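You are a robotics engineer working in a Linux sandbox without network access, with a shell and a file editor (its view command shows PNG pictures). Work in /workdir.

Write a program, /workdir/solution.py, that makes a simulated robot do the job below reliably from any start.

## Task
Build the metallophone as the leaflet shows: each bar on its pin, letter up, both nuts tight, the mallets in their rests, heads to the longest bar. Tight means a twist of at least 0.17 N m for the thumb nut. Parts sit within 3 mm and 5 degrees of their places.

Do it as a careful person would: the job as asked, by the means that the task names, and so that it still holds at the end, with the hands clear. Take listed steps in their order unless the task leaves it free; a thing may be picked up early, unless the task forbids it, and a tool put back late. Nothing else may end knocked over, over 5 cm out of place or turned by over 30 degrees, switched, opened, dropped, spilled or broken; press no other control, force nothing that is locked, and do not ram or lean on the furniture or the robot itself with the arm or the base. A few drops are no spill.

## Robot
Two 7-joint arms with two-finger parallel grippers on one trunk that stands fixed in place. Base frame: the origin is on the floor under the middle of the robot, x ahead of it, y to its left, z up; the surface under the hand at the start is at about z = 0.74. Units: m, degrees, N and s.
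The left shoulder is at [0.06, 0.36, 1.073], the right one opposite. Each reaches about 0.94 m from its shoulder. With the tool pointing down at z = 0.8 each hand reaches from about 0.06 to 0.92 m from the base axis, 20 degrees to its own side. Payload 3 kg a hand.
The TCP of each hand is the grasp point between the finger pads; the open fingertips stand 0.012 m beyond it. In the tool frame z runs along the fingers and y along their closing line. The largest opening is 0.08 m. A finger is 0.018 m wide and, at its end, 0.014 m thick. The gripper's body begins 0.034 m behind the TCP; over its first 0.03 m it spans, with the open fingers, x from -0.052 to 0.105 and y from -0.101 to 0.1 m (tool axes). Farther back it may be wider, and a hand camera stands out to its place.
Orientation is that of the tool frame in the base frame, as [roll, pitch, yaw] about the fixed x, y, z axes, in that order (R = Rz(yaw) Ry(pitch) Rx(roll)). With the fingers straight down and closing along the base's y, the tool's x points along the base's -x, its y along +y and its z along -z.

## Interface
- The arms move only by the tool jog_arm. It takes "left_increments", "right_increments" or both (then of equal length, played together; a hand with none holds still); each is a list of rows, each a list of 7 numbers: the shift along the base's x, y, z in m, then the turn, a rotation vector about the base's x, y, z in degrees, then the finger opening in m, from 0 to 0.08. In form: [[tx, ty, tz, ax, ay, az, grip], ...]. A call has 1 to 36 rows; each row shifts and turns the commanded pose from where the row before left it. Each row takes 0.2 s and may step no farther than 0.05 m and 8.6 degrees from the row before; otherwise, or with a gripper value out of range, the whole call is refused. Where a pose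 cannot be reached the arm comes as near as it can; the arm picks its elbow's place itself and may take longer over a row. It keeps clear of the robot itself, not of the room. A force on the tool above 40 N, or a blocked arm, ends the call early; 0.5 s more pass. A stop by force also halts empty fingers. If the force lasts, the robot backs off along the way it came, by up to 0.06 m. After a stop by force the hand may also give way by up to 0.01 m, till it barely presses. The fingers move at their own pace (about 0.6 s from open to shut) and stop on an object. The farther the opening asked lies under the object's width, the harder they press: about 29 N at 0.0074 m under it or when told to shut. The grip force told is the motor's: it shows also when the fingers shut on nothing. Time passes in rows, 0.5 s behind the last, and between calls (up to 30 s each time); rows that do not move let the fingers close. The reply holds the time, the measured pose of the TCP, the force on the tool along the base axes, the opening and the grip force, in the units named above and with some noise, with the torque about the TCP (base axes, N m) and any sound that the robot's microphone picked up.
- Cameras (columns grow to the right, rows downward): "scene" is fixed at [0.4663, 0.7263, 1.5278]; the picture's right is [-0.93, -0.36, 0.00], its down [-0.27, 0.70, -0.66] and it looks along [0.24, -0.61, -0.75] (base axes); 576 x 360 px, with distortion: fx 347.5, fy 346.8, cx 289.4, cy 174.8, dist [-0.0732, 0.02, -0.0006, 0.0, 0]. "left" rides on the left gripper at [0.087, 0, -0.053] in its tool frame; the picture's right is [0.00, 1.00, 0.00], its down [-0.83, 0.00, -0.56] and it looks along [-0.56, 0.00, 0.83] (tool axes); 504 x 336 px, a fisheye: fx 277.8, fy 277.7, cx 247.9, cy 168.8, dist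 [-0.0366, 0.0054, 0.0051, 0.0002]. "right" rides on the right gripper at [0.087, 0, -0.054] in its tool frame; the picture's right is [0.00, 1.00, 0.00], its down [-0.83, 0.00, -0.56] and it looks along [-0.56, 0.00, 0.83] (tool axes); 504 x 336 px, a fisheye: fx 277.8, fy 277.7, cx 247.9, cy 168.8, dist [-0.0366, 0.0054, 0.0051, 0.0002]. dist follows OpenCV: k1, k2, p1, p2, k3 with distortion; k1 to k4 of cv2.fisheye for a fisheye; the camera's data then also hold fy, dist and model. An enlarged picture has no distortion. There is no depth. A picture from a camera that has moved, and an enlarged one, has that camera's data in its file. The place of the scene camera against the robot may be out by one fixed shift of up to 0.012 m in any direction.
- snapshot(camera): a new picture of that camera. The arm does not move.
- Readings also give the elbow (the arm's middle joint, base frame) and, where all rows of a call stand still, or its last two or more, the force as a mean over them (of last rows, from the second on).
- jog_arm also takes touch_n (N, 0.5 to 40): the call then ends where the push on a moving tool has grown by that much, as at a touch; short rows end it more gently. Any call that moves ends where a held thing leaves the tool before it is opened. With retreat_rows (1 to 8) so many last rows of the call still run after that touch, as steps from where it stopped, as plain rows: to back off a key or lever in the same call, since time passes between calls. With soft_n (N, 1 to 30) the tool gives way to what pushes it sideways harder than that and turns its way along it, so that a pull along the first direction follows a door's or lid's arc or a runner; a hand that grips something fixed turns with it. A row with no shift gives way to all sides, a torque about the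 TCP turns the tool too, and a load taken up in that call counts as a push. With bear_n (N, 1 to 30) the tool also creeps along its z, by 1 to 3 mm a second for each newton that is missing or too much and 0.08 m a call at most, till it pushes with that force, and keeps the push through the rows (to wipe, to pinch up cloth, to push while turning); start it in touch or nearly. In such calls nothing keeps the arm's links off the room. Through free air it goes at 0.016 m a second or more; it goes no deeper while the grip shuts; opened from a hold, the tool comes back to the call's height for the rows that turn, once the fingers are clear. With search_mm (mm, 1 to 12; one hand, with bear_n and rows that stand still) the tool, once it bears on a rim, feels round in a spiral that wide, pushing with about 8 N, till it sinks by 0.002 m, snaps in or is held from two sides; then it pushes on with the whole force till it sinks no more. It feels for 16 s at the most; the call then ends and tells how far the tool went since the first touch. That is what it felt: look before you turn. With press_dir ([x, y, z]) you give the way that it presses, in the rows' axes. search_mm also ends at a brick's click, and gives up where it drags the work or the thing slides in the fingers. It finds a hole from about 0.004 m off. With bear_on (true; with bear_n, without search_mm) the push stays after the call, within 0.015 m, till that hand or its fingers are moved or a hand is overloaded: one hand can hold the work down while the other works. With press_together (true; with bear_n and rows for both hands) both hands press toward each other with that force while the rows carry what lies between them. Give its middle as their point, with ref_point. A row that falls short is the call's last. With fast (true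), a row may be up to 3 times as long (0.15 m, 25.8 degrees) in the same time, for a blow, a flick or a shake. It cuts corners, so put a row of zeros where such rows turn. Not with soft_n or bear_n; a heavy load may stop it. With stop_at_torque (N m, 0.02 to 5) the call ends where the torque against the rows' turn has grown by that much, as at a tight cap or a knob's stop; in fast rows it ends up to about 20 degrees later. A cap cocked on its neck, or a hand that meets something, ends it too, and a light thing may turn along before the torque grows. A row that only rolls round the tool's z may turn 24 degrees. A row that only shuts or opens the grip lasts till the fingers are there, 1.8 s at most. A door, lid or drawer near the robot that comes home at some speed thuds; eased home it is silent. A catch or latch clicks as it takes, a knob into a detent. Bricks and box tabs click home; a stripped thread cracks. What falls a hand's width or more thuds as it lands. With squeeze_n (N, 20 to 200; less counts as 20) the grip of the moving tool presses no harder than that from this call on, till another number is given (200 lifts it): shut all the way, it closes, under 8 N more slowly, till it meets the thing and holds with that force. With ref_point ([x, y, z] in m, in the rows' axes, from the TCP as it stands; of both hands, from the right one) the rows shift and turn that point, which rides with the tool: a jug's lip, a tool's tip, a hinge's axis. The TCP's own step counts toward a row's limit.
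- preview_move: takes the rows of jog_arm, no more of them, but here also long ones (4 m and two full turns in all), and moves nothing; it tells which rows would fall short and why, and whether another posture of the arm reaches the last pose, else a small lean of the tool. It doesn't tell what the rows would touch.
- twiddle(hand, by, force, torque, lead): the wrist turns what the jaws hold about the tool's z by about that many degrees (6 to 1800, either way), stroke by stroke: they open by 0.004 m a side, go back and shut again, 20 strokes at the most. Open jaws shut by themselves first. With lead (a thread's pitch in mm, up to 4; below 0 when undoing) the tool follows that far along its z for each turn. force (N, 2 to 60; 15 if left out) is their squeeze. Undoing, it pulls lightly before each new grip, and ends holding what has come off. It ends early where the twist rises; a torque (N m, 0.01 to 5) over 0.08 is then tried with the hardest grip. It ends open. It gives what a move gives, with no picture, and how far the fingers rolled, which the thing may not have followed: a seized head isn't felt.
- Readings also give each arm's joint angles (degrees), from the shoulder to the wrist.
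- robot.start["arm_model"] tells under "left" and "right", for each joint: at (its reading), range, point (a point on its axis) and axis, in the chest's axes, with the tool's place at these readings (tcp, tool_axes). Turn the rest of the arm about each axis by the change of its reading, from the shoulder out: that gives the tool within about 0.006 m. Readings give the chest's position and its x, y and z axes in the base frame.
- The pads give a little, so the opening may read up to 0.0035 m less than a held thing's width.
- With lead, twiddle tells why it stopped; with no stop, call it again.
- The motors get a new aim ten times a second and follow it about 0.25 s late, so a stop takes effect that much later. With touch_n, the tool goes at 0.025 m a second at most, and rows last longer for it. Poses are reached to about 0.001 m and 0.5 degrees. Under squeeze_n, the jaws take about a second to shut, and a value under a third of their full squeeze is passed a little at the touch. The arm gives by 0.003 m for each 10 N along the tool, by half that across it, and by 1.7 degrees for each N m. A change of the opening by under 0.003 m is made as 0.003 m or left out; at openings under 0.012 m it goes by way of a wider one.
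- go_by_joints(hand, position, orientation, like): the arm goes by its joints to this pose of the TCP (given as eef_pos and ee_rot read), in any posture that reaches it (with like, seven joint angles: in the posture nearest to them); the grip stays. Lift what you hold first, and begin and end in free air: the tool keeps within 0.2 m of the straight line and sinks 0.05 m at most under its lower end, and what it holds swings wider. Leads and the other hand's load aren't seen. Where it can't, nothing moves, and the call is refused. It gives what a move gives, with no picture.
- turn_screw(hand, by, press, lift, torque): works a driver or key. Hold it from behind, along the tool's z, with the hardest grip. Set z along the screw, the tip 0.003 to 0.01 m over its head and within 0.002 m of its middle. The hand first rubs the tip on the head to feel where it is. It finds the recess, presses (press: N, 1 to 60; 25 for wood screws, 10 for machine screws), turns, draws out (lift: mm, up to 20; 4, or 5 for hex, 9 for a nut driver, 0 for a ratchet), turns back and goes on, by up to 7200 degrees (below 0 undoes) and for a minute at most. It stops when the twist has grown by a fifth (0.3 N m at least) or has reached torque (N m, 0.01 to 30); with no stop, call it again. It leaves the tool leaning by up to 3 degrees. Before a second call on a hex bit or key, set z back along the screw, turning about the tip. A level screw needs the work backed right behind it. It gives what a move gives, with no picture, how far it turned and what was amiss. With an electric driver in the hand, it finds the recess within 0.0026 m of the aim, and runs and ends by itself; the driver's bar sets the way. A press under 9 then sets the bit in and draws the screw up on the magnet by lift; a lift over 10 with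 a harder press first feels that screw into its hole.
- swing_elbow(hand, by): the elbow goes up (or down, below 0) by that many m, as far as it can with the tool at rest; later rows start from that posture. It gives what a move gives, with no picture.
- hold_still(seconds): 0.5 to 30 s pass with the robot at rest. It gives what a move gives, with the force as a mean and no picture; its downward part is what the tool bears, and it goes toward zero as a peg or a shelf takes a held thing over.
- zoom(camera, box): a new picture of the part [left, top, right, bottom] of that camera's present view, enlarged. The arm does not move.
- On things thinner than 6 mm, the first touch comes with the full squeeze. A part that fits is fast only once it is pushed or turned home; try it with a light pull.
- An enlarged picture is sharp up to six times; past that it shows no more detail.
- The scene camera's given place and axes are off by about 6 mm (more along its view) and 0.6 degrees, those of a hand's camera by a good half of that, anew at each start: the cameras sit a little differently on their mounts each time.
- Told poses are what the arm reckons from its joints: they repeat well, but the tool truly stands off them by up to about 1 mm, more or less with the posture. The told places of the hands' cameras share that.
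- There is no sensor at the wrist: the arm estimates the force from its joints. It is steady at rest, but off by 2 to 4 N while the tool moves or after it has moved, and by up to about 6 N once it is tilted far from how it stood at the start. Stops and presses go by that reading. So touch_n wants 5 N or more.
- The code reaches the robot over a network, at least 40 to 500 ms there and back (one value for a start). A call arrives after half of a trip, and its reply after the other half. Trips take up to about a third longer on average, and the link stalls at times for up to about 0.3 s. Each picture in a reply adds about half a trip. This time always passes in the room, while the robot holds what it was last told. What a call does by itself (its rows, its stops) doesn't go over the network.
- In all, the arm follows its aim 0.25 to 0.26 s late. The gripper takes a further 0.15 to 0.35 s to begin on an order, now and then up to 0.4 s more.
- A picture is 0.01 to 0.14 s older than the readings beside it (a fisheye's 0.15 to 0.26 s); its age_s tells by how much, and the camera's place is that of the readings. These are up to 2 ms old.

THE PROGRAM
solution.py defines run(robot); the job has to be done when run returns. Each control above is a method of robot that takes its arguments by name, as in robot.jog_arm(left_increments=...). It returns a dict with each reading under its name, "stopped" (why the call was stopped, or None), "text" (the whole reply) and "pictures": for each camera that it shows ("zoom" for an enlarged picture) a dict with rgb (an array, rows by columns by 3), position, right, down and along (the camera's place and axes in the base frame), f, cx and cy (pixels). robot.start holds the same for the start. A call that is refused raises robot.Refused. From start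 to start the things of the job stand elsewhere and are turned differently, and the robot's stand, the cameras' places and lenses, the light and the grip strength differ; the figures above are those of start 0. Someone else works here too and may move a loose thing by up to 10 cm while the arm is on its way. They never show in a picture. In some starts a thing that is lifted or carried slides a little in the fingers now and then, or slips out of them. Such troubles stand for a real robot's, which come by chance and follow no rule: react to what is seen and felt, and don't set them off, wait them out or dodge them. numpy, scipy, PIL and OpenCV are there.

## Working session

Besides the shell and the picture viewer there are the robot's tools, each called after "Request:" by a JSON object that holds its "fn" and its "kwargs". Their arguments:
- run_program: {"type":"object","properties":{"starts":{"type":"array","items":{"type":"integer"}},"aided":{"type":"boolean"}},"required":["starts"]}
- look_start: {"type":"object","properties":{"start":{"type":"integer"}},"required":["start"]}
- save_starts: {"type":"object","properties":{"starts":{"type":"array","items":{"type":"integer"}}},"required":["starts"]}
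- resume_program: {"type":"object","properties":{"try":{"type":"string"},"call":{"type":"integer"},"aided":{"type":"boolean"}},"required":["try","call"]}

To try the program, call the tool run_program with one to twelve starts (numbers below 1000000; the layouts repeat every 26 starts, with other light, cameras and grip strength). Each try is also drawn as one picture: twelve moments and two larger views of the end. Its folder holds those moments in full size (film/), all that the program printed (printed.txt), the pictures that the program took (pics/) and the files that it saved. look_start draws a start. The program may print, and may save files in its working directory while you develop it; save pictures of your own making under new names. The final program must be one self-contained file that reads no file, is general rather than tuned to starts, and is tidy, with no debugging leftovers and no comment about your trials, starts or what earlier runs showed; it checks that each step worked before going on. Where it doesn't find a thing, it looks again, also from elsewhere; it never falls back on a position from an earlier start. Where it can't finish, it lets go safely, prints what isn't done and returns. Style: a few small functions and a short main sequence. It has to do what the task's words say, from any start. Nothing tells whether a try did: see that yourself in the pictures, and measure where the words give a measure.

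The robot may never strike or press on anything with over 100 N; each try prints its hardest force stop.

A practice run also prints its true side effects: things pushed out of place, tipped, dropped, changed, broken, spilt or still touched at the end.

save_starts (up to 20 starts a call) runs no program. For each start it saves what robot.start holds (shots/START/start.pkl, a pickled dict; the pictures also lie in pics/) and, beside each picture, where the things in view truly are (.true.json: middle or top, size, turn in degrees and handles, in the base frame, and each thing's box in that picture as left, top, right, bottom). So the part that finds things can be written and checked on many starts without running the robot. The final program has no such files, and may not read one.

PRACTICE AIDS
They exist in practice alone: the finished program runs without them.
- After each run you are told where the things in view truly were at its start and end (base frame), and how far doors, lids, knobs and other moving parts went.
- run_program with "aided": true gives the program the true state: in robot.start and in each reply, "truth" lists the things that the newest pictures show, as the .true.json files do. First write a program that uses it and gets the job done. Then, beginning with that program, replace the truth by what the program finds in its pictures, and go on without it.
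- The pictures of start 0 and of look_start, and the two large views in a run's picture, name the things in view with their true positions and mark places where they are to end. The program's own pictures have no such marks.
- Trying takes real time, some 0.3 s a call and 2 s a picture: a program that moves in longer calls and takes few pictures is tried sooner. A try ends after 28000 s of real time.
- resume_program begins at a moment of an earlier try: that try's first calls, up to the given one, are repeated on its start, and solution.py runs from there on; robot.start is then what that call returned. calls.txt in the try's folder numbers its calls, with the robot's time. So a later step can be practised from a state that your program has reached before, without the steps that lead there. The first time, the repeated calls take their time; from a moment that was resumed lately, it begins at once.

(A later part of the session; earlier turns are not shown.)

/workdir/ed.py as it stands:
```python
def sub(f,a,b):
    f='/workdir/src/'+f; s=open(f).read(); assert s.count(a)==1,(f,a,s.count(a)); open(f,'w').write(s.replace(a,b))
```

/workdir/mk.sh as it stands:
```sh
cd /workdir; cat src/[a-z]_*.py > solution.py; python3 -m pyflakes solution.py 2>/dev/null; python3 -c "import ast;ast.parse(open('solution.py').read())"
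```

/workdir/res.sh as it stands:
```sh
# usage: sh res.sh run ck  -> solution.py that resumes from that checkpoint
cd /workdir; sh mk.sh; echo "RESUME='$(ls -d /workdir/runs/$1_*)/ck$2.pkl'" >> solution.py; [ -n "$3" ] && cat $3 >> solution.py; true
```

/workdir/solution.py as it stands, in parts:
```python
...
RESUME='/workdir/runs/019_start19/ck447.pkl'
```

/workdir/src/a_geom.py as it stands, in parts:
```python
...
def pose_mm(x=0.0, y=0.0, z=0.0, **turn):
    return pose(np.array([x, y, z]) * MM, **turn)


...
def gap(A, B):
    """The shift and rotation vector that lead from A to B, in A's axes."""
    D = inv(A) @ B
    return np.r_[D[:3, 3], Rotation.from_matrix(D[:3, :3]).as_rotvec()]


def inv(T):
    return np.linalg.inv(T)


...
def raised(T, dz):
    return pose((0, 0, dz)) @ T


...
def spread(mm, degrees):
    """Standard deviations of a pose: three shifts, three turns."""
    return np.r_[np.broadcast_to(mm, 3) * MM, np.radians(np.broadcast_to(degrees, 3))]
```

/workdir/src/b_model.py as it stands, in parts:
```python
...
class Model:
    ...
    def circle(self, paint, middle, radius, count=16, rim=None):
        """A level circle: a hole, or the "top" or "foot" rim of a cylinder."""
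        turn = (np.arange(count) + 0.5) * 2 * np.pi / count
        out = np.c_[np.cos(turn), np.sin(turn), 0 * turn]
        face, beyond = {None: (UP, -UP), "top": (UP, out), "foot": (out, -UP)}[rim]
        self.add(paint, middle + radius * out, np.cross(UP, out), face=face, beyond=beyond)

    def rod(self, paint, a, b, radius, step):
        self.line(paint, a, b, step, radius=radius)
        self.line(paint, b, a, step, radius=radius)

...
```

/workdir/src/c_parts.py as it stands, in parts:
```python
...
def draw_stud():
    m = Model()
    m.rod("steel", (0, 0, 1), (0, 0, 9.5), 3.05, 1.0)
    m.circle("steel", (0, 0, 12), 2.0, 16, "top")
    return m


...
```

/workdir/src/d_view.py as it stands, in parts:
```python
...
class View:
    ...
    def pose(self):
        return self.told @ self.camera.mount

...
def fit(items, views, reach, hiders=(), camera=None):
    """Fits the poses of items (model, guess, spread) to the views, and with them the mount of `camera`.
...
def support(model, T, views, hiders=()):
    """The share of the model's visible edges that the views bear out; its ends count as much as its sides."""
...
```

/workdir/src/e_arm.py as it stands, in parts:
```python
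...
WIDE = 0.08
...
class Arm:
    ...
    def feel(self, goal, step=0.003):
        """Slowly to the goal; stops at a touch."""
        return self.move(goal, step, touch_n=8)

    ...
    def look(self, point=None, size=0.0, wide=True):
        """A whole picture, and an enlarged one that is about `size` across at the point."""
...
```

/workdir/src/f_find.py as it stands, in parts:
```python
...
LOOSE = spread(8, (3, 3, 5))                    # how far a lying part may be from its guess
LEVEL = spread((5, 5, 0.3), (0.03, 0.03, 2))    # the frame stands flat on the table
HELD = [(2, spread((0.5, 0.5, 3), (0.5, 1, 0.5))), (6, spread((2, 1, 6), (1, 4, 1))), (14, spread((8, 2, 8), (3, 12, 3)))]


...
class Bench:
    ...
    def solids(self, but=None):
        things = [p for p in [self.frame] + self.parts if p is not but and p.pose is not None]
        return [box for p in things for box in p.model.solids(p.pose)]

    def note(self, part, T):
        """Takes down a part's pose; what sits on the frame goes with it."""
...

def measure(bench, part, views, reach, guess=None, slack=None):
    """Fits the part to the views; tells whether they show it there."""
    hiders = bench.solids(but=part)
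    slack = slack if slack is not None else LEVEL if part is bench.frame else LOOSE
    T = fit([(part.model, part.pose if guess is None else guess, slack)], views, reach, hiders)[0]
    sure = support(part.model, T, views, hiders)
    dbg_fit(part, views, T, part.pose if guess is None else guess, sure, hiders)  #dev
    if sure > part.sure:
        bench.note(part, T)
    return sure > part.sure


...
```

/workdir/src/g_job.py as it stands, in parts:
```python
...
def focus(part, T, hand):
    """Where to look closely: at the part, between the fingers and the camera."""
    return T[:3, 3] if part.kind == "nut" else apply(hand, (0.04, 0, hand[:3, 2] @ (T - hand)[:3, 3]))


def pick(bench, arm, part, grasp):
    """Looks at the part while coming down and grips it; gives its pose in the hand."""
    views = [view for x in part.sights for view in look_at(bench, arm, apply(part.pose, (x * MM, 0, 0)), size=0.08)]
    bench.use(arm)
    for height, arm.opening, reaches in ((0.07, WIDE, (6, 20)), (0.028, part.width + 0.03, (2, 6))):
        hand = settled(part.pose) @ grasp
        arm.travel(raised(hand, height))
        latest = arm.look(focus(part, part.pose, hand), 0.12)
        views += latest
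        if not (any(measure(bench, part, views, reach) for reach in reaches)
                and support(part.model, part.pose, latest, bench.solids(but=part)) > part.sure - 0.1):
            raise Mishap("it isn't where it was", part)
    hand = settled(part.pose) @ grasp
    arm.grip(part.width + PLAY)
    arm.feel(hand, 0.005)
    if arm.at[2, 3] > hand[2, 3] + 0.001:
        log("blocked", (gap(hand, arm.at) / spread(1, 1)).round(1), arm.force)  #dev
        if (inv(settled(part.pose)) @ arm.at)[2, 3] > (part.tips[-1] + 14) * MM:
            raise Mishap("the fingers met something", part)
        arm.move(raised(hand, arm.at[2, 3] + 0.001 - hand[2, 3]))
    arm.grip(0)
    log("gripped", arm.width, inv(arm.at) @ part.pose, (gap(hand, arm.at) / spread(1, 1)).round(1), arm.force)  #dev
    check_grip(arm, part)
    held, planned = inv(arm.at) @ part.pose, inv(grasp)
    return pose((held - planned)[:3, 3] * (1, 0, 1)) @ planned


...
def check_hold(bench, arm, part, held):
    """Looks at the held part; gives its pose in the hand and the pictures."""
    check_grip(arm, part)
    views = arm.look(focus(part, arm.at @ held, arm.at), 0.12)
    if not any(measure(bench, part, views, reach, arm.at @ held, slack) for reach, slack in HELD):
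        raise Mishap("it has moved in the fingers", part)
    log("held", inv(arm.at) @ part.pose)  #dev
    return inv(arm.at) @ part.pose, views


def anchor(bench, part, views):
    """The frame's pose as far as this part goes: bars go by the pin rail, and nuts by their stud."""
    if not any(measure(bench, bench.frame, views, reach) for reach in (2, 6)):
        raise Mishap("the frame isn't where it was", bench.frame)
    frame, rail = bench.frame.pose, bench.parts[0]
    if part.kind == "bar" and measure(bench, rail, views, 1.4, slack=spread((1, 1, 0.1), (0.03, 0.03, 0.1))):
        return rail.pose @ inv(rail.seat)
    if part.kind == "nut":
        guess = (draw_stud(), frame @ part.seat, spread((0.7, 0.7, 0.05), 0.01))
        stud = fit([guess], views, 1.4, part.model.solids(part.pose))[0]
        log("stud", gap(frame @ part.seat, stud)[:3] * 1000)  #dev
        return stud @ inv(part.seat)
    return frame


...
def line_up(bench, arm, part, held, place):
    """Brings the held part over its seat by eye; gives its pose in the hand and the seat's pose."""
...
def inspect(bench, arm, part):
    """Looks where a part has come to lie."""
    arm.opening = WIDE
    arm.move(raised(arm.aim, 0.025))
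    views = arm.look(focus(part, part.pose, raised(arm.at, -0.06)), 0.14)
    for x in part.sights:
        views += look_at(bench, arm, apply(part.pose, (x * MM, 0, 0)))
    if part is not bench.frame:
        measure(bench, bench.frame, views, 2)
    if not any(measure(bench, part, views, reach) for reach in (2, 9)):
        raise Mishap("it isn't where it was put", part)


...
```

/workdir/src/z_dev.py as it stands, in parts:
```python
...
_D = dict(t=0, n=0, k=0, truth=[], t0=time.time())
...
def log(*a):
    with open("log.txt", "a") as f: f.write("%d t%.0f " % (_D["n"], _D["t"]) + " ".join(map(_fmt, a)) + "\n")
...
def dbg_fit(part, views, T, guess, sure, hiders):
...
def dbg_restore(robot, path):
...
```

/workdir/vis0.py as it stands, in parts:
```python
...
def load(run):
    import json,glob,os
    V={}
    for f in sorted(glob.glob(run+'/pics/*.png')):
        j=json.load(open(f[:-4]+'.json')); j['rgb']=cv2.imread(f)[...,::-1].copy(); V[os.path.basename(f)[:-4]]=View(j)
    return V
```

View /workdir/tmp/m.png

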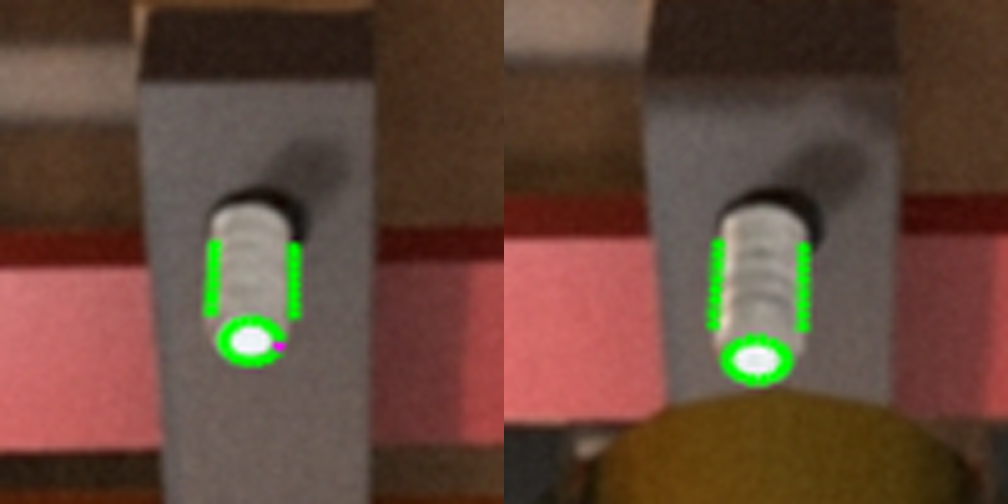

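```bash
cd /workdir && cat > tmp/e.py <<'EOF'
from ed import sub
sub('f_find.py','''def measure(bench, part, views, reach, guess=None, slack=None):
    """Fits the part to the views; tells whether they show it there."""
    hiders = bench.solids(but=part)
    slack = slack if slack is not None else LEVEL if part is bench.frame else LOOSE
    T = fit([(part.model, part.pose if guess is None else guess, slack)], views, reach, hiders)[0]
    sure = support(part.model, T, views, hiders)
    dbg_fit(part, views, T, part.pose if guess is None else guess, sure, hiders)  #dev
    if sure > part.sure:
        bench.note(part, T)
    return sure > part.sure
''','''def best_fit(model, starts, views, hiders):
    """The fit that the views bear out best, and its support, from starts (guess, slack, reach); the first have a small lead."""
    fits = [fit([(model, guess, slack)], views, reach, hiders)[0] for guess, slack, reach in starts]
    supports = np.array([support(model, T, views, hiders) for T in fits])
    best = np.argmax(supports - 0.03 * np.linspace(0, 1, len(fits)))
    return fits[best], supports[best]


def measure(bench, part, views, reaches, slacks=None):
    """Fits the part to the views, where it may be out by one of `reaches`; tells whether they show it."""
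    slacks = slacks or [LEVEL if part is bench.frame else LOOSE] * len(reaches)
    starts = [(part.pose, slack, reach) for slack, reach in zip(slacks, reaches)]
    T, sure = best_fit(part.model, starts, views, bench.solids(but=part))
    dbg_fit(part, views, T, part.pose, sure, bench.solids(but=part))  #dev
    if sure > part.sure:
        bench.note(part, T)
    return sure > part.sure


def find_stud(bench, nut, views):
    """The nut's seat by the tip of its stud."""
    seat = bench.frame.pose @ nut.seat
    starts = [(seat @ pose_mm(x, y), spread((1.5, 1.5, 0.05), 0.01), 1.4) for x, y in product((0, -1.7, 1.7, -3.4, 3.4), repeat=2)]
    T, sure = best_fit(draw_stud(), starts, views, nut.model.solids(nut.pose))
    log("stud", round(sure, 2), gap(seat, T)[:3] * 1000, T)  #dev
    return T if sure > 0.6 else seat
''')
sub('f_find.py','''HELD = [(2, spread((0.5, 0.5, 3), (0.5, 1, 0.5))), (6, spread((2, 1, 6), (1, 4, 1))), (14, spread((8, 2, 8), (3, 12, 3)))]
''','''HELD = [spread((0.5, 0.5, 3), (0.5, 1, 0.5)), spread((2, 1, 6), (1, 4, 1)), spread((8, 2, 8), (3, 12, 3))]
''')
sub('g_job.py','''((0.07, WIDE, (6, 20)), (0.028, part.width + 0.03, (2, 6)))''','''((0.07, WIDE, (6, 20)), (0.028, part.width + 0.03, (2, 6)))''')
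sub('g_job.py','''        if not (any(measure(bench, part, views, reach) for reach in reaches)
                and support(part.model, part.pose, latest, bench.solids(but=part)) > part.sure - 0.1):
''','''        if not (measure(bench, part, views, reaches)
                and support(part.model, part.pose, latest, bench.solids(but=part)) > part.sure - 0.1):
''')
sub('g_job.py','''    views = arm.look(focus(part, arm.at @ held, arm.at), 0.12)
    if not any(measure(bench, part, views, reach, arm.at @ held, slack) for reach, slack in HELD):
''','''    part.pose = arm.at @ held
    views = arm.look(focus(part, part.pose, arm.at), 0.12)
    if not measure(bench, part, views, (2, 6, 14), HELD):
''')
sub('g_job.py','''    if not any(measure(bench, bench.frame, views, reach) for reach in (2, 6)):
''','''    if not measure(bench, bench.frame, views, (2, 4, 9)):
''')
sub('g_job.py','''measure(bench, rail, views, 1.4, slack=spread((1, 1, 0.1), (0.03, 0.03, 0.1))):''','''measure(bench, rail, views, (1.4,), [spread((1, 1, 0.1), (0.03, 0.03, 0.1))]):''')
sub('g_job.py','''        guess = (draw_stud(), frame @ part.seat, spread((0.7, 0.7, 0.05), 0.01))
        stud = fit([guess], views, 1.4, part.model.solids(part.pose))[0]
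        log("stud", gap(frame @ part.seat, stud)[:3] * 1000)  #dev
        return stud @ inv(part.seat)
''','''        return find_stud(bench, part, views) @ inv(part.seat)
''')
sub('g_job.py','''        measure(bench, bench.frame, views, 2)
    if not any(measure(bench, part, views, reach) for reach in (2, 9)):
''','''        measure(bench, bench.frame, views, (2, 4, 9))
    if not measure(bench, part, views, (2, 4, 9)):
''')
sub('c_parts.py','''    m.rod("steel", (0, 0, 1), (0, 0, 9.5), 3.05, 1.0)
''','''    m.rod("steel", (0, 0, 1), (0, 0, 9.5), 3.05, 1.0)
    m.circle("steel", (0, 0, 0), 3.05, 16, "foot")
''')
EOF
python3 tmp/e.py 2>&1 || PYTHONPATH=. python3 tmp/e.py
cat > tmp/x1.py <<'EOF'
def run(robot):
    bench = dbg_restore(robot, RESUME); m=_D["more"]; arm=bench.arms[0]; nut=bench.parts[10]
    held, goal = line_up(bench, arm, nut, m["held"], nut.seat@pose(yaw=90))
    hand = goal @ inv(held)
    arm.feel(raised(hand, 0.007), 0.002)
    log("touch", gap(hand, arm.at)/spread(1,1), arm.force)
    check_hold(bench, arm, nut, held)
    for i in range(4):
        r = arm.note(arm.robot.twiddle(hand=arm.side, by=1080, lead=1.0, torque=0.25))
        arm.aim=arm.at; arm.opening=arm.width
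        log("twiddled", gap(hand, arm.at)/spread(1,1), arm.force, arm.width, r["left_torque"])
        print(r["text"])
        views = arm.look(arm.at[:3,3], 0.1)
        nut.pose = raised(goal, arm.at[2,3]-hand[2,3])
        measure(bench, nut, views, (2,4,9))
        log("nut", gap(goal, nut.pose)/spread(1,1))
EOF
sh res.sh 020 518 tmp/x1.py
```

```text
(no output)
```

Request:
{"fn": "resume_program", "kwargs": {"try": "020_start19", "call": 518, "aided": true}}

```text
start 19: the program ran to its end; ended at 1020 s after 20 calls; force stops 0; side effects: none; picture: runs/021_start19/film.png
truly, at the start (base frame, m): metallophone frame middle [0.736, 0.079, 0.784], turned -84.0 degrees; pin rail middle [0.765, 0.438, 0.77], turned 0.0 degrees; keeper strip middle [0.754, -0.287, 0.759], turned 1.0 degrees; red tone bar middle [0.845, -0.174, 0.757], turned -89.0 degrees; orange tone bar middle [0.673, 0.385, 0.757], turned -90.0 degrees; yellow tone bar middle [0.858, 0.327, 0.757], turned -90.0 degrees; green tone bar middle [0.66, -0.235, 0.757], turned -89.0 degrees; teal tone bar middle [0.858, 0.385, 0.757], turned -90.0 degrees; blue tone bar middle [0.659, -0.177, 0.757], turned -89.0 degrees; purple tone bar middle [0.673, 0.327, 0.757], turned -90.0 degrees; white tone bar middle [0.845, -0.232, 0.757], turned -89.0 degrees; mallet middle [0.765, 0.483, 0.758], turned 180.0 degrees; mallet middle [0.754, -0.332, 0.758], turned -179.0 degrees; thumb nut middle [0.608, 0.481, 0.751], turned 180.0 degrees; thumb nut middle [0.597, -0.332, 0.751], turned -179.0 degrees; pin rail tray middle [0.765, 0.403, 0.749], turned -90.0 degrees
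truly, at the end (base frame, m): metallophone frame middle [0.68, 0.077, 0.784], turned -90.0 degrees; pin rail middle [0.752, 0.078, 0.79], turned -90.0 degrees; keeper strip middle [0.753, 0.078, 0.812], turned 90.0 degrees; red tone bar middle [0.711, 0.211, 0.791], turned -90.0 degrees; orange tone bar middle [0.713, 0.174, 0.791], turned -91.0 degrees; yellow tone bar middle [0.716, 0.135, 0.791], turned -89.0 degrees; green tone bar middle [0.717, 0.097, 0.791], turned -90.0 degrees; teal tone bar middle [0.719, 0.059, 0.791], turned -90.0 degrees; blue tone bar middle [0.721, 0.021, 0.791], turned -90.0 degrees; purple tone bar middle [0.722, -0.016, 0.791], turned -91.0 degrees; white tone bar middle [0.844, -0.235, 0.757], turned -88.0 degrees; mallet middle [0.766, 0.49, 0.758], turned -180.0 degrees; mallet middle [0.754, -0.336, 0.758], turned -179.0 degrees; thumb nut middle [0.753, 0.247, 0.823], turned 118.0 degrees; thumb nut middle [0.596, -0.334, 0.751], turned -180.0 degrees; pin rail tray middle [0.766, 0.409, 0.749], turned -90.0 degrees
 [0.7521, 0.2473, 0.8328]
left_ee_rot: [-179.6, -0.1, -50.5]
left_contact_force: [0.7, 0.1, -0.3]
left_mean force: [0.74, 0.08, -0.36]
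left_torque: [-0.11, 0.01, -0.01]
left_width: 0.0376
left_grip_force: 0.1
left_joint angles: [140.5, -77.8, -106.2, 85.1, -76.4, 75.1, -188.4]
left_elbow: [0.3519, 0.498, 1.117]
right_eef_pos: [0.4499, -0.4998, 1.0199]
right_ee_rot: [179.9, 0.0, 179.7]
right_contact_force: [0.9, -1.7, -1.9]
right_mean force: [0.9, -1.74, -2.0]
right_torque: [0.1, 0.01, -0.02]
right_width: 0.0798
right_grip_force: 0.1
right_joint angles: [-27.6, -19.5, 7.7, 147.4, 3.4, 52.1, -22.1]
right_elbow: [0.0399, -0.3371, 1.3978]
chest position: [-0.0, 0.0, 1.0728]
chest axes: [[1.0, 0.0, 0.0], [0.0, 1.0, 0.0], [0.0, 0.0, 1.0]]
fingers rolled: 900.0
strokes: 6
time_s: 966.1
left_eef_pos: [0.7523, 0.2475, 0.8325]
left_ee_rot: [179.5, -0.5, 49.0]
left_contact_force: [-0.7, -0.6, -0.4]
left_mean force: [-0.58, -0.77, -0.34]
left_torque: [0.01, -0.13, 0.01]
left_width: 0.0361
left_grip_force: 0.1
left_joint angles: [141.8, -73.2, -111.1, 85.7, -71.1, 70.8, -89.7]
left_elbow: [0.352, 0.492, 1.136]
right_eef_pos: [0.4499, -0.4998, 1.0199]
right_ee_rot: [179.9, 0.0, 179.7]
right_contact_force: [1.1, -1.2, -2.8]
right_mean force: [1.04, -1.19, -2.82]
right_torque: [0.08, 0.02, -0.03]
right_width: 0.0798
right_grip_force: 0.0
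right_joint angles: [-27.5, -19.5, 7.7, 147.4, 3.4, 52.1, -22.1]
right_elbow: [0.0399, -0.3371, 1.3978]
chest position: [-0.0, 0.0, 1.0728]
chest axes: [[1.0, 0.0, 0.0], [0.0, 1.0, 0.0], [0.0, 0.0, 1.0]]
fingers rolled: 300.0
strokes: 4
stopped: the twist at the wrist rose to the torque asked for
time_s: 1019.9
left_eef_pos: [0.7529, 0.2476, 0.833]
left_ee_rot: [179.6, -0.3, 47.4]
left_contact_force: [2.5, 0.8, 0.8]
left_mean force: [2.54, 0.77, 0.83]
left_torque: [-0.1, 0.13, 0.14]
left_width: 0.0361
left_grip_force: 0.1
left_joint angles: [141.9, -73.2, -111.0, 85.5, -70.8, 70.9, -91.6]
left_elbow: [0.3519, 0.4909, 1.136]
right_eef_pos: [0.4499, -0.4998, 1.0199]
right_ee_rot: [179.9, 0.0, 179.7]
right_contact_force: [1.8, -0.2, 0.7]
right_mean force: [1.75, -0.19, 0.74]
right_torque: [-0.1, 0.22, 0.05]
right_width: 0.0798
right_grip_force: 0.1
right_joint angles: [-27.4, -19.5, 7.6, 147.4, 3.3, 52.1, -22.1]
right_elbow: [0.0399, -0.3371, 1.3978]
chest position: [-0.0, 0.0, 1.0728]
chest axes: [[1.0, 0.0, 0.0], [0.0, 1.0, 0.0], [0.0, 0.0, 1.0]]
fingers rolled: 599.0
strokes: 6
stopped: the twist at the wrist rose to the torque asked for
```

```bash
cd /workdir && cut -c1-330 runs/021_*/log.txt; tail -22 runs/021_*/calls.txt; grep -v "^right\|^chest\|^left_joint\|^left_elb" runs/021_*/printed.txt | head -30
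```

```text
520 t0   fit#137 thumb nut 0.79 [753.5 249.8 839.4|-0.1 -0.3 -0.4] d (-0.2 0 -0.2 0 -0.2 0) err (-0.5 -0.2 -1.1) tilt 0
520 t0 held [-0.3 0.6 -14.3|0.0 -0.6 -90.0]
520 t0   fit#138 frame 0.56 [681.3 76.5 739.9|0.0 -0.0 -89.5] d (2.9 -1.4 -0.1 0 -0 0.3) err (1.2 -0.4 0.4) tilt 0
520 t0 stud 1.0 (-0.11 -0.05 -0) [751.8 247.3 816.8|0.0 -0.0 -89.5]
520 t0 align 3.08 (1.73 2.55 22.53 -0.07 -0.25 -0.87)
523 t799   fit#139 thumb nut 0.83 [751.9 247.4 839.1|-0.3 0.1 0.6] d (0.1 -0 0.3 -0 0.1 0) err (-0.1 -0.6 -1.4) tilt 1
523 t799 held [-0.4 0.6 -14.1|0.0 -0.5 -90.0]
523 t799   fit#140 frame 0.49 [681.6 76.2 739.8|0.0 -0.0 -89.4] d (0.4 0.4 -0.1 0 -0 0.1) err (1.6 -0.8 0.3) tilt 0
523 t799 stud 1.0 (-0.01 -0.09 -0) [751.9 246.9 816.8|0.0 -0.0 -89.4]
523 t799 align 0.44 (0.03 0.44 22.39 -0.28 0.16 0.04)
524 t804 touch (-0.09 0.19 6.58 -0.24 0.08 0.04) (0.9 0.5 -0.3)
526 t804   fit#141 thumb nut 0.77 [751.9 246.8 823.2|-0.1 -0.2 0.6] d (0.1 0 -0.2 -0 0.1 -0) err (-0.1 -0.2 -1.3) tilt 0
526 t804 held [-0.3 0.5 -14.2|-0.0 -0.4 -90.0]
527 t868 TEXT twiddle fingers rolled: 1040.0 / strokes: 7
527 t868 twiddled (-0.49 0.27 2.98 0.38 -0.91 -140.36) (0.8 1.7 -0.1) 0.0384 [-0.34 0.04 0.04]
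529 t868   fit#142 thumb nut 0.84 [751.5 247.3 818.8|0.1 0.4 0.6] d (-0.4 0.4 -0.9 0.1 0.4 -0) err (-0.5 0.3 -1.7) tilt 0
529 t868 nut (-0.38 0.41 2.06 0.13 0.43 -0)
530 t930 TEXT twiddle fingers rolled: 900.0 / strokes: 6
530 t930 twiddled (0.01 0.46 1.98 -0.11 -1.09 -141.06) (0.7 0.1 -0.3) 0.0376 [-0.11 0.01 -0.01]
532 t930   fit#143 thumb nut 0.8 [751.6 247.6 816.3|0.0 0.6 0.6] d (-0.3 0.7 -2.4 0.1 0.6 0) err (-0.4 0.6 -1.2) tilt 0
532 t930 nut (-0.3 0.73 -0.4 0.05 0.57 0)
533 t966 STOP twiddle the twist at the wrist rose to the torque asked for
533 t966 TEXT twiddle fingers rolled: 300.0 / strokes: 4
533 t966 twiddled (0.21 0.25 1.68 -1.08 -0.48 -41.56) (-0.7 -0.6 -0.4) 0.0361 [0.01 -0.13 0.01]
535 t966   fit#144 thumb nut 0.8 [751.8 247.0 816.0|-0.5 -0.1 0.6] d (-0.1 0.1 -2.5 -0.5 -0.1 0) err (-0.3 0.1 -0.6) tilt 0
535 t966 nut (-0.1 0.1 -0.8 -0.48 -0.09 0)
536 t1020 STOP twiddle the twist at the wrist rose to the torque asked for
536 t1020 TEXT twiddle fingers rolled: 599.0 / strokes: 6
536 t1020 twiddled (0.31 -0.34 2.19 -0.91 -0.33 -43.16) (2.5 0.8 0.8) 0.0361 [-0.1 0.13 0.14]
538 t1020   fit#145 thumb nut 0.83 [752.0 247.1 815.8|-0.5 -0.3 0.6] d (0.1 0.2 -3.1 -0.5 -0.2 0) err (-1.1 0.1 -0.7) tilt 0
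538 t1020 nut (0.12 0.16 -0.94 -0.53 -0.24 0)
517 796.1 s snapshot
518 796.2 s zoom
519 796.5 s snapshot
520 796.6 s zoom
521 799.4 s jog_arm
522 799.5 s snapshot
523 799.6 s zoom
524 804.2 s jog_arm
525 804.3 s snapshot
526 804.4 s zoom
527 868.4 s twiddle
528 868.5 s snapshot
529 868.6 s zoom
530 929.9 s twiddle
531 930.0 s snapshot
532 930.1 s zoom
533 966.1 s twiddle
534 966.2 s snapshot
535 966.3 s zoom
536 1019.9 s twiddle
537 1020.0 s snapshot
538 1020.1 s zoom
time_s: 868.4
left_eef_pos: [0.7523, 0.2468, 0.8338]
left_ee_rot: [-179.6, 0.3, -49.8]
left_contact_force: [0.8, 1.7, -0.1]
left_mean force: [0.85, 1.61, -0.01]
left_torque: [-0.34, 0.04, 0.04]
left_width: 0.0384
left_grip_force: 0.1
fingers rolled: 1040.0
strokes: 7
time_s: 929.9
left_eef_pos: [0.7521, 0.2473, 0.8328]
left_ee_rot: [-179.6, -0.1, -50.5]
left_contact_force: [0.7, 0.1, -0.3]
left_mean force: [0.74, 0.08, -0.36]
left_torque: [-0.11, 0.01, -0.01]
left_width: 0.0376
left_grip_force: 0.1
fingers rolled: 900.0
strokes: 6
time_s: 966.1
left_eef_pos: [0.7523, 0.2475, 0.8325]
left_ee_rot: [179.5, -0.5, 49.0]
left_contact_force: [-0.7, -0.6, -0.4]
left_mean force: [-0.58, -0.77, -0.34]
left_torque: [0.01, -0.13, 0.01]
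left_width: 0.0361
left_grip_force: 0.1
fingers rolled: 300.0
strokes: 4
```

```bash
cd /workdir && python3 - <<'EOF'
import pickle,glob
for f in sorted(glob.glob('runs/021_*/fit14[1-5].pkl')):
    d=pickle.load(open(f,'rb')); print(f[-10:],[ (t['name'],t['centre'],t['yaw']) for t in d['truth'] if 'nut' in t['name'] or 'frame' in t['name']])
print([t for t in d['truth'] if 'nut' in t['name']])
EOF
cat > tmp/x2.py <<'EOF'
def run(robot):
    bench = dbg_restore(robot, RESUME); arm=bench.arms[0]
    arm.note(robot.start); arm.aim=arm.at
    def tr():
        r=arm.robot.snapshot(camera="left"); return [(t['yaw'],t['centre'][2]) for t in r['truth'] if 'nut' in t['name'] and t['centre'][2]>0.8], [t['yaw'] for t in r['truth'] if 'frame' in t['name']]
    def jog(a, g, **k):
        r=arm.note(arm.robot.jog_arm(left_increments=[[0,0,0,0,0,a,g]]+[[0,0,0,0,0,0,g]]*3, **k)); return r
    r=jog(0,0.036); log("open", r["left_torque"], r["left_ee_rot"], tr())
    r=jog(0,0); log("shut", r["left_torque"], r["left_ee_rot"], r["left_width"], r["left_grip_force"], tr())
    for i in range(14):
        r=jog(-(1 if i<4 else 4),0); log("turn", r["left_torque"], r["left_ee_rot"], r["left_width"], r["left_contact_force"], tr())
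    r=jog(0,0.036); log("open", r["left_torque"], r["left_ee_rot"], tr())
    r=jog(0,0); log("shut", r["left_torque"], r["left_ee_rot"], r["left_width"], r["left_grip_force"], tr())
    for i in range(12):
        r=jog((1 if i<4 else 4),0); log("back", r["left_torque"], r["left_ee_rot"], r["left_width"], tr())
EOF
sh res.sh 020 518 tmp/x2.py
```

```text
fit141.pkl [('metallophone frame', [0.68, 0.077, 0.784], -90.0), ('thumb nut', [0.752, 0.247, 0.831], -179.0), ('thumb nut', [0.596, -0.334, 0.751], -180.0)]
fit142.pkl [('metallophone frame', [0.68, 0.077, 0.784], -90.0), ('thumb nut', [0.752, 0.247, 0.827], -137.0), ('thumb nut', [0.596, -0.334, 0.751], -180.0)]
fit143.pkl [('metallophone frame', [0.68, 0.077, 0.784], -90.0), ('thumb nut', [0.752, 0.247, 0.824], 62.0), ('thumb nut', [0.596, -0.334, 0.751], -180.0)]
fit144.pkl [('metallophone frame', [0.68, 0.077, 0.784], -90.0), ('thumb nut', [0.752, 0.247, 0.823], 120.0), ('thumb nut', [0.596, -0.334, 0.751], -180.0)]
fit145.pkl [('metallophone frame', [0.68, 0.077, 0.784], -90.0), ('thumb nut', [0.753, 0.247, 0.823], 118.0), ('thumb nut', [0.596, -0.334, 0.751], -180.0)]
[{'name': 'thumb nut', 'centre': [0.753, 0.247, 0.823], 'size': [0.025, 0.025, 0.013], 'yaw': 118.0, 'tilt': 0, 'foot_top_z': [0.817, 0.83]}, {'name': 'thumb nut', 'centre': [0.596, -0.334, 0.751], 'size': [0.025, 0.025, 0.013], 'yaw': -180.0, 'tilt': 0, 'foot_top_z': [0.745, 0.758]}]
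```

Request:
{"fn": "resume_program", "kwargs": {"try": "021_start19", "call": 533, "aided": true}}

```text
start 19: the program ran to its end; ended at 1013 s after 60 calls; force stops 0; side effects: mp nut0 is still touched; picture: runs/022_start19/film.png
truly, at the start (base frame, m): metallophone frame middle [0.736, 0.079, 0.784], turned -84.0 degrees; pin rail middle [0.765, 0.438, 0.77], turned 0.0 degrees; keeper strip middle [0.754, -0.287, 0.759], turned 1.0 degrees; red tone bar middle [0.845, -0.174, 0.757], turned -89.0 degrees; orange tone bar middle [0.673, 0.385, 0.757], turned -90.0 degrees; yellow tone bar middle [0.858, 0.327, 0.757], turned -90.0 degrees; green tone bar middle [0.66, -0.235, 0.757], turned -89.0 degrees; teal tone bar middle [0.858, 0.385, 0.757], turned -90.0 degrees; blue tone bar middle [0.659, -0.177, 0.757], turned -89.0 degrees; purple tone bar middle [0.673, 0.327, 0.757], turned -90.0 degrees; white tone bar middle [0.845, -0.232, 0.757], turned -89.0 degrees; mallet middle [0.765, 0.483, 0.758], turned 180.0 degrees; mallet middle [0.754, -0.332, 0.758], turned -179.0 degrees; thumb nut middle [0.608, 0.481, 0.751], turned 180.0 degrees; thumb nut middle [0.597, -0.332, 0.751], turned -179.0 degrees; pin rail tray middle [0.765, 0.403, 0.749], turned -90.0 degrees
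truly, at the end (base frame, m): metallophone frame middle [0.68, 0.077, 0.784], turned -90.0 degrees; pin rail middle [0.752, 0.078, 0.79], turned -90.0 degrees; keeper strip middle [0.753, 0.078, 0.812], turned 90.0 degrees; red tone bar middle [0.711, 0.211, 0.791], turned -90.0 degrees; orange tone bar middle [0.713, 0.174, 0.791], turned -91.0 degrees; yellow tone bar middle [0.716, 0.135, 0.791], turned -89.0 degrees; green tone bar middle [0.717, 0.097, 0.791], turned -90.0 degrees; teal tone bar middle [0.719, 0.059, 0.791], turned -90.0 degrees; blue tone bar middle [0.721, 0.021, 0.791], turned -90.0 degrees; purple tone bar middle [0.722, -0.016, 0.791], turned -91.0 degrees; white tone bar middle [0.844, -0.235, 0.757], turned -88.0 degrees; mallet middle [0.766, 0.49, 0.758], turned -180.0 degrees; mallet middle [0.754, -0.336, 0.758], turned -179.0 degrees; thumb nut middle [0.752, 0.247, 0.823], turned 152.0 degrees; thumb nut middle [0.596, -0.334, 0.751], turned -180.0 degrees; pin rail tray middle [0.766, 0.409, 0.749], turned -90.0 degrees
```

```bash
cd /workdir && cut -c1-230 runs/022_*/log.txt
```

```text
520 t968 open [0.02 -0.11 0.0] [179.5 -0.5 49.0] ([(120.0, 0.823)], [-90.0])
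522 t969 shut [-0.01 -0.13 0.12] [179.6 -0.5 49.2] 0.0228 29.0 ([(120.0, 0.823)], [-90.0])
524 t971 turn [0.11 -0.06 0.13] [179.6 -0.5 48.6] 0.0228 [0.4 -2.0 -0.1] ([(119.0, 0.823)], [-90.0])
526 t972 turn [-0.12 -0.05 0.25] [179.7 -0.5 47.6] 0.0228 [-1.7 0.1 0.3] ([(118.0, 0.823)], [-90.0])
528 t974 turn [-0.16 -0.05 0.16] [179.8 -0.5 46.4] 0.0228 [-1.7 -0.4 -0.1] ([(117.0, 0.823)], [-90.0])
530 t976 turn [-0.12 -0.07 0.28] [179.6 -0.4 45.5] 0.0228 [-1.4 -0.6 -0.5] ([(116.0, 0.823)], [-90.0])
532 t977 turn [-0.14 -0.18 0.27] [179.8 -0.4 41.8] 0.0232 [-1.0 -0.8 -0.2] ([(115.0, 0.823)], [-90.0])
534 t979 turn [0.18 0.04 0.29] [179.7 -0.3 37.3] 0.0236 [-0.3 -1.0 -0.9] ([(115.0, 0.823)], [-90.0])
536 t980 turn [-0.01 -0.25 0.17] [179.4 -0.8 33.4] 0.0239 [-1.3 -0.4 -0.3] ([(115.0, 0.823)], [-90.0])
538 t982 turn [-0.05 -0.26 0.11] [179.5 -0.7 29.4] 0.0239 [-0.7 -1.0 -0.6] ([(114.0, 0.823)], [-90.0])
540 t983 turn [0.19 -0.07 0.21] [179.6 -0.7 25.2] 0.0239 [0.3 -1.9 -0.9] ([(114.0, 0.823)], [-90.0])
542 t985 turn [-0.21 -0.28 0.1] [179.8 -0.6 21.2] 0.0239 [-1.1 0.3 -0.7] ([(114.0, 0.823)], [-90.0])
544 t986 turn [-0.15 -0.01 0.03] [179.7 -0.6 17.2] 0.0239 [-0.6 0.2 0.5] ([(114.0, 0.823)], [-90.0])
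546 t988 turn [0.12 -0.02 -0.07] [179.8 -0.6 13.1] 0.0236 [-0.2 0.3 -0.1] ([(114.0, 0.823)], [-90.0])
548 t989 turn [0.13 -0.01 -0.05] [179.7 -0.7 9.1] 0.0232 [0.3 0.0 0.4] ([(114.0, 0.823)], [-90.0])
550 t991 turn [0.12 -0.02 -0.14] [179.8 -0.7 4.9] 0.0228 [0.8 -1.3 -0.5] ([(115.0, 0.823)], [-90.0])
552 t993 open [-0.09 0.03 0.15] [179.6 -0.2 4.9] ([(115.0, 0.823)], [-90.0])
554 t995 shut [0.11 0.11 0.04] [179.7 -0.2 4.7] 0.0228 28.7 ([(115.0, 0.823)], [-90.0])
556 t996 back [0.1 0.08 -0.09] [179.6 -0.3 5.6] 0.0228 ([(116.0, 0.823)], [-90.0])
558 t998 back [0.07 -0.09 -0.17] [179.7 -0.3 6.7] 0.0228 ([(117.0, 0.823)], [-90.0])
560 t999 back [-0.02 -0.04 -0.14] [179.6 -0.4 7.8] 0.0228 ([(118.0, 0.823)], [-90.0])
562 t1001 back [0.23 0.1 -0.17] [179.7 -0.4 8.6] 0.0228 ([(119.0, 0.823)], [-90.0])
564 t1002 back [0.04 -0.15 -0.07] [179.6 -0.5 13.1] 0.0228 ([(123.0, 0.823)], [-90.0])
566 t1004 back [-0.03 -0.04 0.02] [179.7 -0.5 16.9] 0.0224 ([(127.0, 0.823)], [-90.0])
568 t1006 back [0.1 -0.02 0.12] [179.6 -0.5 21.1] 0.0224 ([(132.0, 0.823)], [-90.0])
570 t1007 back [-0.12 -0.16 -0.03] [179.7 -0.5 24.9] 0.0224 ([(136.0, 0.823)], [-90.0])
572 t1009 back [-0.02 0.14 0.05] [179.7 -0.5 29.0] 0.0224 ([(140.0, 0.823)], [-90.0])
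574 t1010 back [0.05 0.24 -0.03] [179.6 -0.5 33.1] 0.0224 ([(144.0, 0.823)], [-90.0])
576 t1012 back [-0.06 -0.04 0.06] [179.6 -0.5 36.9] 0.0224 ([(148.0, 0.823)], [-90.0])
578 t1013 back [-0.04 0.08 0.03] [179.6 -0.5 40.9] 0.0224 ([(152.0, 0.823)], [-90.0])
```

```bash
cd /workdir && cat > tmp/x2.py <<'EOF'
def run(robot):
    bench = dbg_restore(robot, RESUME); arm=bench.arms[0]
    arm.note(robot.start); arm.aim=arm.at
    def tr():
        r=arm.robot.snapshot(camera="left"); return [t['yaw'] for t in r['truth'] if 'nut' in t['name'] and t['centre'][2]>0.8][0]
    def jog(a, g, n=1, **k):
        r=arm.note(arm.robot.jog_arm(left_increments=[[0,0,0,0,0,a,g]]*n, **k)); return r
    def show(tag,r): log(tag, r["left_torque"][2], r["left_ee_rot"][2], r["left_width"], tr())
    show("shut",jog(0,0))
    for rep in range(3):
        show("back",jog(5,0,4))
        L=[]
        for i in range(27):
            r=jog(-1,0); L.append((r["left_ee_rot"][2], r["left_torque"][2], r["left_width"]))
        log("fwd", L); log(tr())
        show("back",jog(1,0,7))
    show("open",jog(0,0.036)); show("shut",jog(0,0))
    show("spin",jog(-8,0,8)); show("spin",jog(-8,0,2)); show("open",jog(0,0.036))
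    for q in (0.35,0.5,0.5):
        r=arm.note(arm.robot.twiddle(hand="left", by=300, lead=1.0, torque=q)); show("twiddle %g"%q, r)
EOF
sh res.sh 020 518 tmp/x2.py
```

```text
(no output)
```

Request:
{"fn": "resume_program", "kwargs": {"try": "021_start19", "call": 533, "aided": true}}

```text
start 19: the program ran to its end; ended at 1152 s after 114 calls; force stops 0; side effects: none; picture: runs/023_start19/film.png
truly, at the start (base frame, m): metallophone frame middle [0.736, 0.079, 0.784], turned -84.0 degrees; pin rail middle [0.765, 0.438, 0.77], turned 0.0 degrees; keeper strip middle [0.754, -0.287, 0.759], turned 1.0 degrees; red tone bar middle [0.845, -0.174, 0.757], turned -89.0 degrees; orange tone bar middle [0.673, 0.385, 0.757], turned -90.0 degrees; yellow tone bar middle [0.858, 0.327, 0.757], turned -90.0 degrees; green tone bar middle [0.66, -0.235, 0.757], turned -89.0 degrees; teal tone bar middle [0.858, 0.385, 0.757], turned -90.0 degrees; blue tone bar middle [0.659, -0.177, 0.757], turned -89.0 degrees; purple tone bar middle [0.673, 0.327, 0.757], turned -90.0 degrees; white tone bar middle [0.845, -0.232, 0.757], turned -89.0 degrees; mallet middle [0.765, 0.483, 0.758], turned 180.0 degrees; mallet middle [0.754, -0.332, 0.758], turned -179.0 degrees; thumb nut middle [0.608, 0.481, 0.751], turned 180.0 degrees; thumb nut middle [0.597, -0.332, 0.751], turned -179.0 degrees; pin rail tray middle [0.765, 0.403, 0.749], turned -90.0 degrees
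truly, at the end (base frame, m): metallophone frame middle [0.68, 0.078, 0.784], turned -90.0 degrees; pin rail middle [0.752, 0.078, 0.79], turned -90.0 degrees; keeper strip middle [0.753, 0.078, 0.812], turned 90.0 degrees; red tone bar middle [0.711, 0.211, 0.791], turned -90.0 degrees; orange tone bar middle [0.713, 0.174, 0.791], turned -91.0 degrees; yellow tone bar middle [0.716, 0.136, 0.791], turned -89.0 degrees; green tone bar middle [0.716, 0.097, 0.791], turned -90.0 degrees; teal tone bar middle [0.719, 0.059, 0.791], turned -90.0 degrees; blue tone bar middle [0.721, 0.021, 0.791], turned -90.0 degrees; purple tone bar middle [0.722, -0.016, 0.791], turned -92.0 degrees; mallet middle [0.766, 0.49, 0.758], turned -180.0 degrees; mallet middle [0.754, -0.336, 0.758], turned -179.0 degrees; thumb nut middle [0.753, 0.247, 0.823], turned 110.0 degrees; thumb nut middle [0.596, -0.334, 0.751], turned -180.0 degrees; pin rail tray middle [0.766, 0.409, 0.749], turned -90.0 degrees; metallophone leaflet middle [1.098, 0.078, 0.873], turned -85.0 degrees
```

```bash
cd /workdir && cut -c1-900 runs/023_*/log.txt
```

```text
520 t967 shut 0.11 49.2 0.0228 120.0
522 t969 back -0.1 69.1 0.0224 136.0
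549 t990 fwd [(68.3, 0.11, 0.0224) (67.4, 0.12, 0.0224) (66.5, -0.03, 0.0224) (65.5, 0.15, 0.0224) (64.5, 0.13, 0.0224) (63.6, 0.22, 0.0224) (62.6, 0.13, 0.0224) (61.3, 0.21, 0.0224) (60.5, 0.3, 0.0224) (59.6, 0.32, 0.0224) (58.4, 0.32, 0.0224) (57.6, 0.24, 0.0224) (56.5, 0.41, 0.0224) (55.7, 0.34, 0.0224) (54.5, 0.28, 0.0224) (53.5, 0.18, 0.0224) (52.8, 0.34, 0.0224) (51.8, 0.24, 0.0224) (50.4, 0.39, 0.0224) (49.8, 0.28, 0.0224) (48.7, 0.41, 0.0228) (47.6, 0.35, 0.0228) (46.5, 0.27, 0.0228) (45.8, 0.44, 0.0228) (44.7, 0.37, 0.0228) (43.7, 0.51, 0.0228) (42.6, 0.5, 0.0232)]
550 t990 115.0
552 t992 back -0.13 48.5 0.0224 115.0
554 t994 back 0.13 69.0 0.0224 135.0
581 t1016 fwd [(68.4, 0.29, 0.0224) (67.4, 0.23, 0.0224) (66.5, 0.1, 0.0224) (65.6, 0.19, 0.0224) (64.5, 0.21, 0.0224) (63.6, 0.19, 0.0224) (62.6, 0.2, 0.0224) (61.3, 0.19, 0.0224) (60.5, 0.3, 0.0224) (59.7, 0.28, 0.0224) (58.5, 0.21, 0.0224) (57.6, 0.27, 0.0224) (56.3, 0.27, 0.0224) (55.5, 0.21, 0.0224) (54.6, 0.27, 0.0224) (53.5, 0.37, 0.0224) (52.8, 0.31, 0.0224) (51.6, 0.28, 0.0224) (50.8, 0.39, 0.0228) (49.6, 0.4, 0.0228) (48.8, 0.47, 0.0228) (47.7, 0.38, 0.0228) (46.7, 0.34, 0.0228) (45.7, 0.4, 0.0228) (45.0, 0.54, 0.0228) (43.9, 0.33, 0.0228) (42.7, 0.44, 0.0232)]
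582 t1016 115.0
584 t1018 back -0.07 48.5 0.0224 115.0
586 t1019 back 0.04 69.0 0.0224 135.0
613 t1042 fwd [(68.4, 0.23, 0.0224) (67.5, 0.24, 0.0224) (66.5, 0.22, 0.0224) (65.4, 0.22, 0.0224) (64.5, 0.07, 0.0224) (63.7, 0.21, 0.0224) (62.6, 0.28, 0.0224) (61.3, 0.22, 0.0224) (60.5, 0.23, 0.0224) (59.6, 0.3, 0.0224) (58.4, 0.17, 0.0224) (57.5, 0.2, 0.0224) (56.5, 0.39, 0.0224) (55.7, 0.29, 0.0224) (54.5, 0.4, 0.0224) (53.7, 0.29, 0.0224) (52.6, 0.3, 0.0224) (51.7, 0.3, 0.0228) (50.3, 0.23, 0.0228) (49.8, 0.43, 0.0228) (48.7, 0.38, 0.0228) (47.6, 0.3, 0.0228) (46.9, 0.35, 0.0228) (45.6, 0.43, 0.0228) (44.5, 0.39, 0.0228) (43.9, 0.38, 0.0228) (42.8, 0.34, 0.0228)]
614 t1042 114.0
616 t1044 back -0.13 48.6 0.0224 115.0
618 t1046 open -0.05 49.0 0.0357 115.0
620 t1048 shut -0.06 48.9 0.0224 115.0
622 t1050 spin 0.23 -14.4 0.0239 111.0
624 t1051 spin -0.03 -30.9 0.0239 111.0
626 t1052 open -0.05 -31.0 0.0361 111.0
627 t1084 TEXT twiddle fingers rolled: 300.0 / strokes: 3
628 t1084 twiddle 0.35 0.13 29.5 0.038 111.0
629 t1122 TEXT twiddle fingers rolled: 300.0 / strokes: 4
630 t1122 twiddle 0.5 0.05 80.1 0.0376 110.0
631 t1152 TEXT twiddle fingers rolled: 300.0 / strokes: 4
632 t1152 twiddle 0.5 0.13 -49.3 0.0369 110.0
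```

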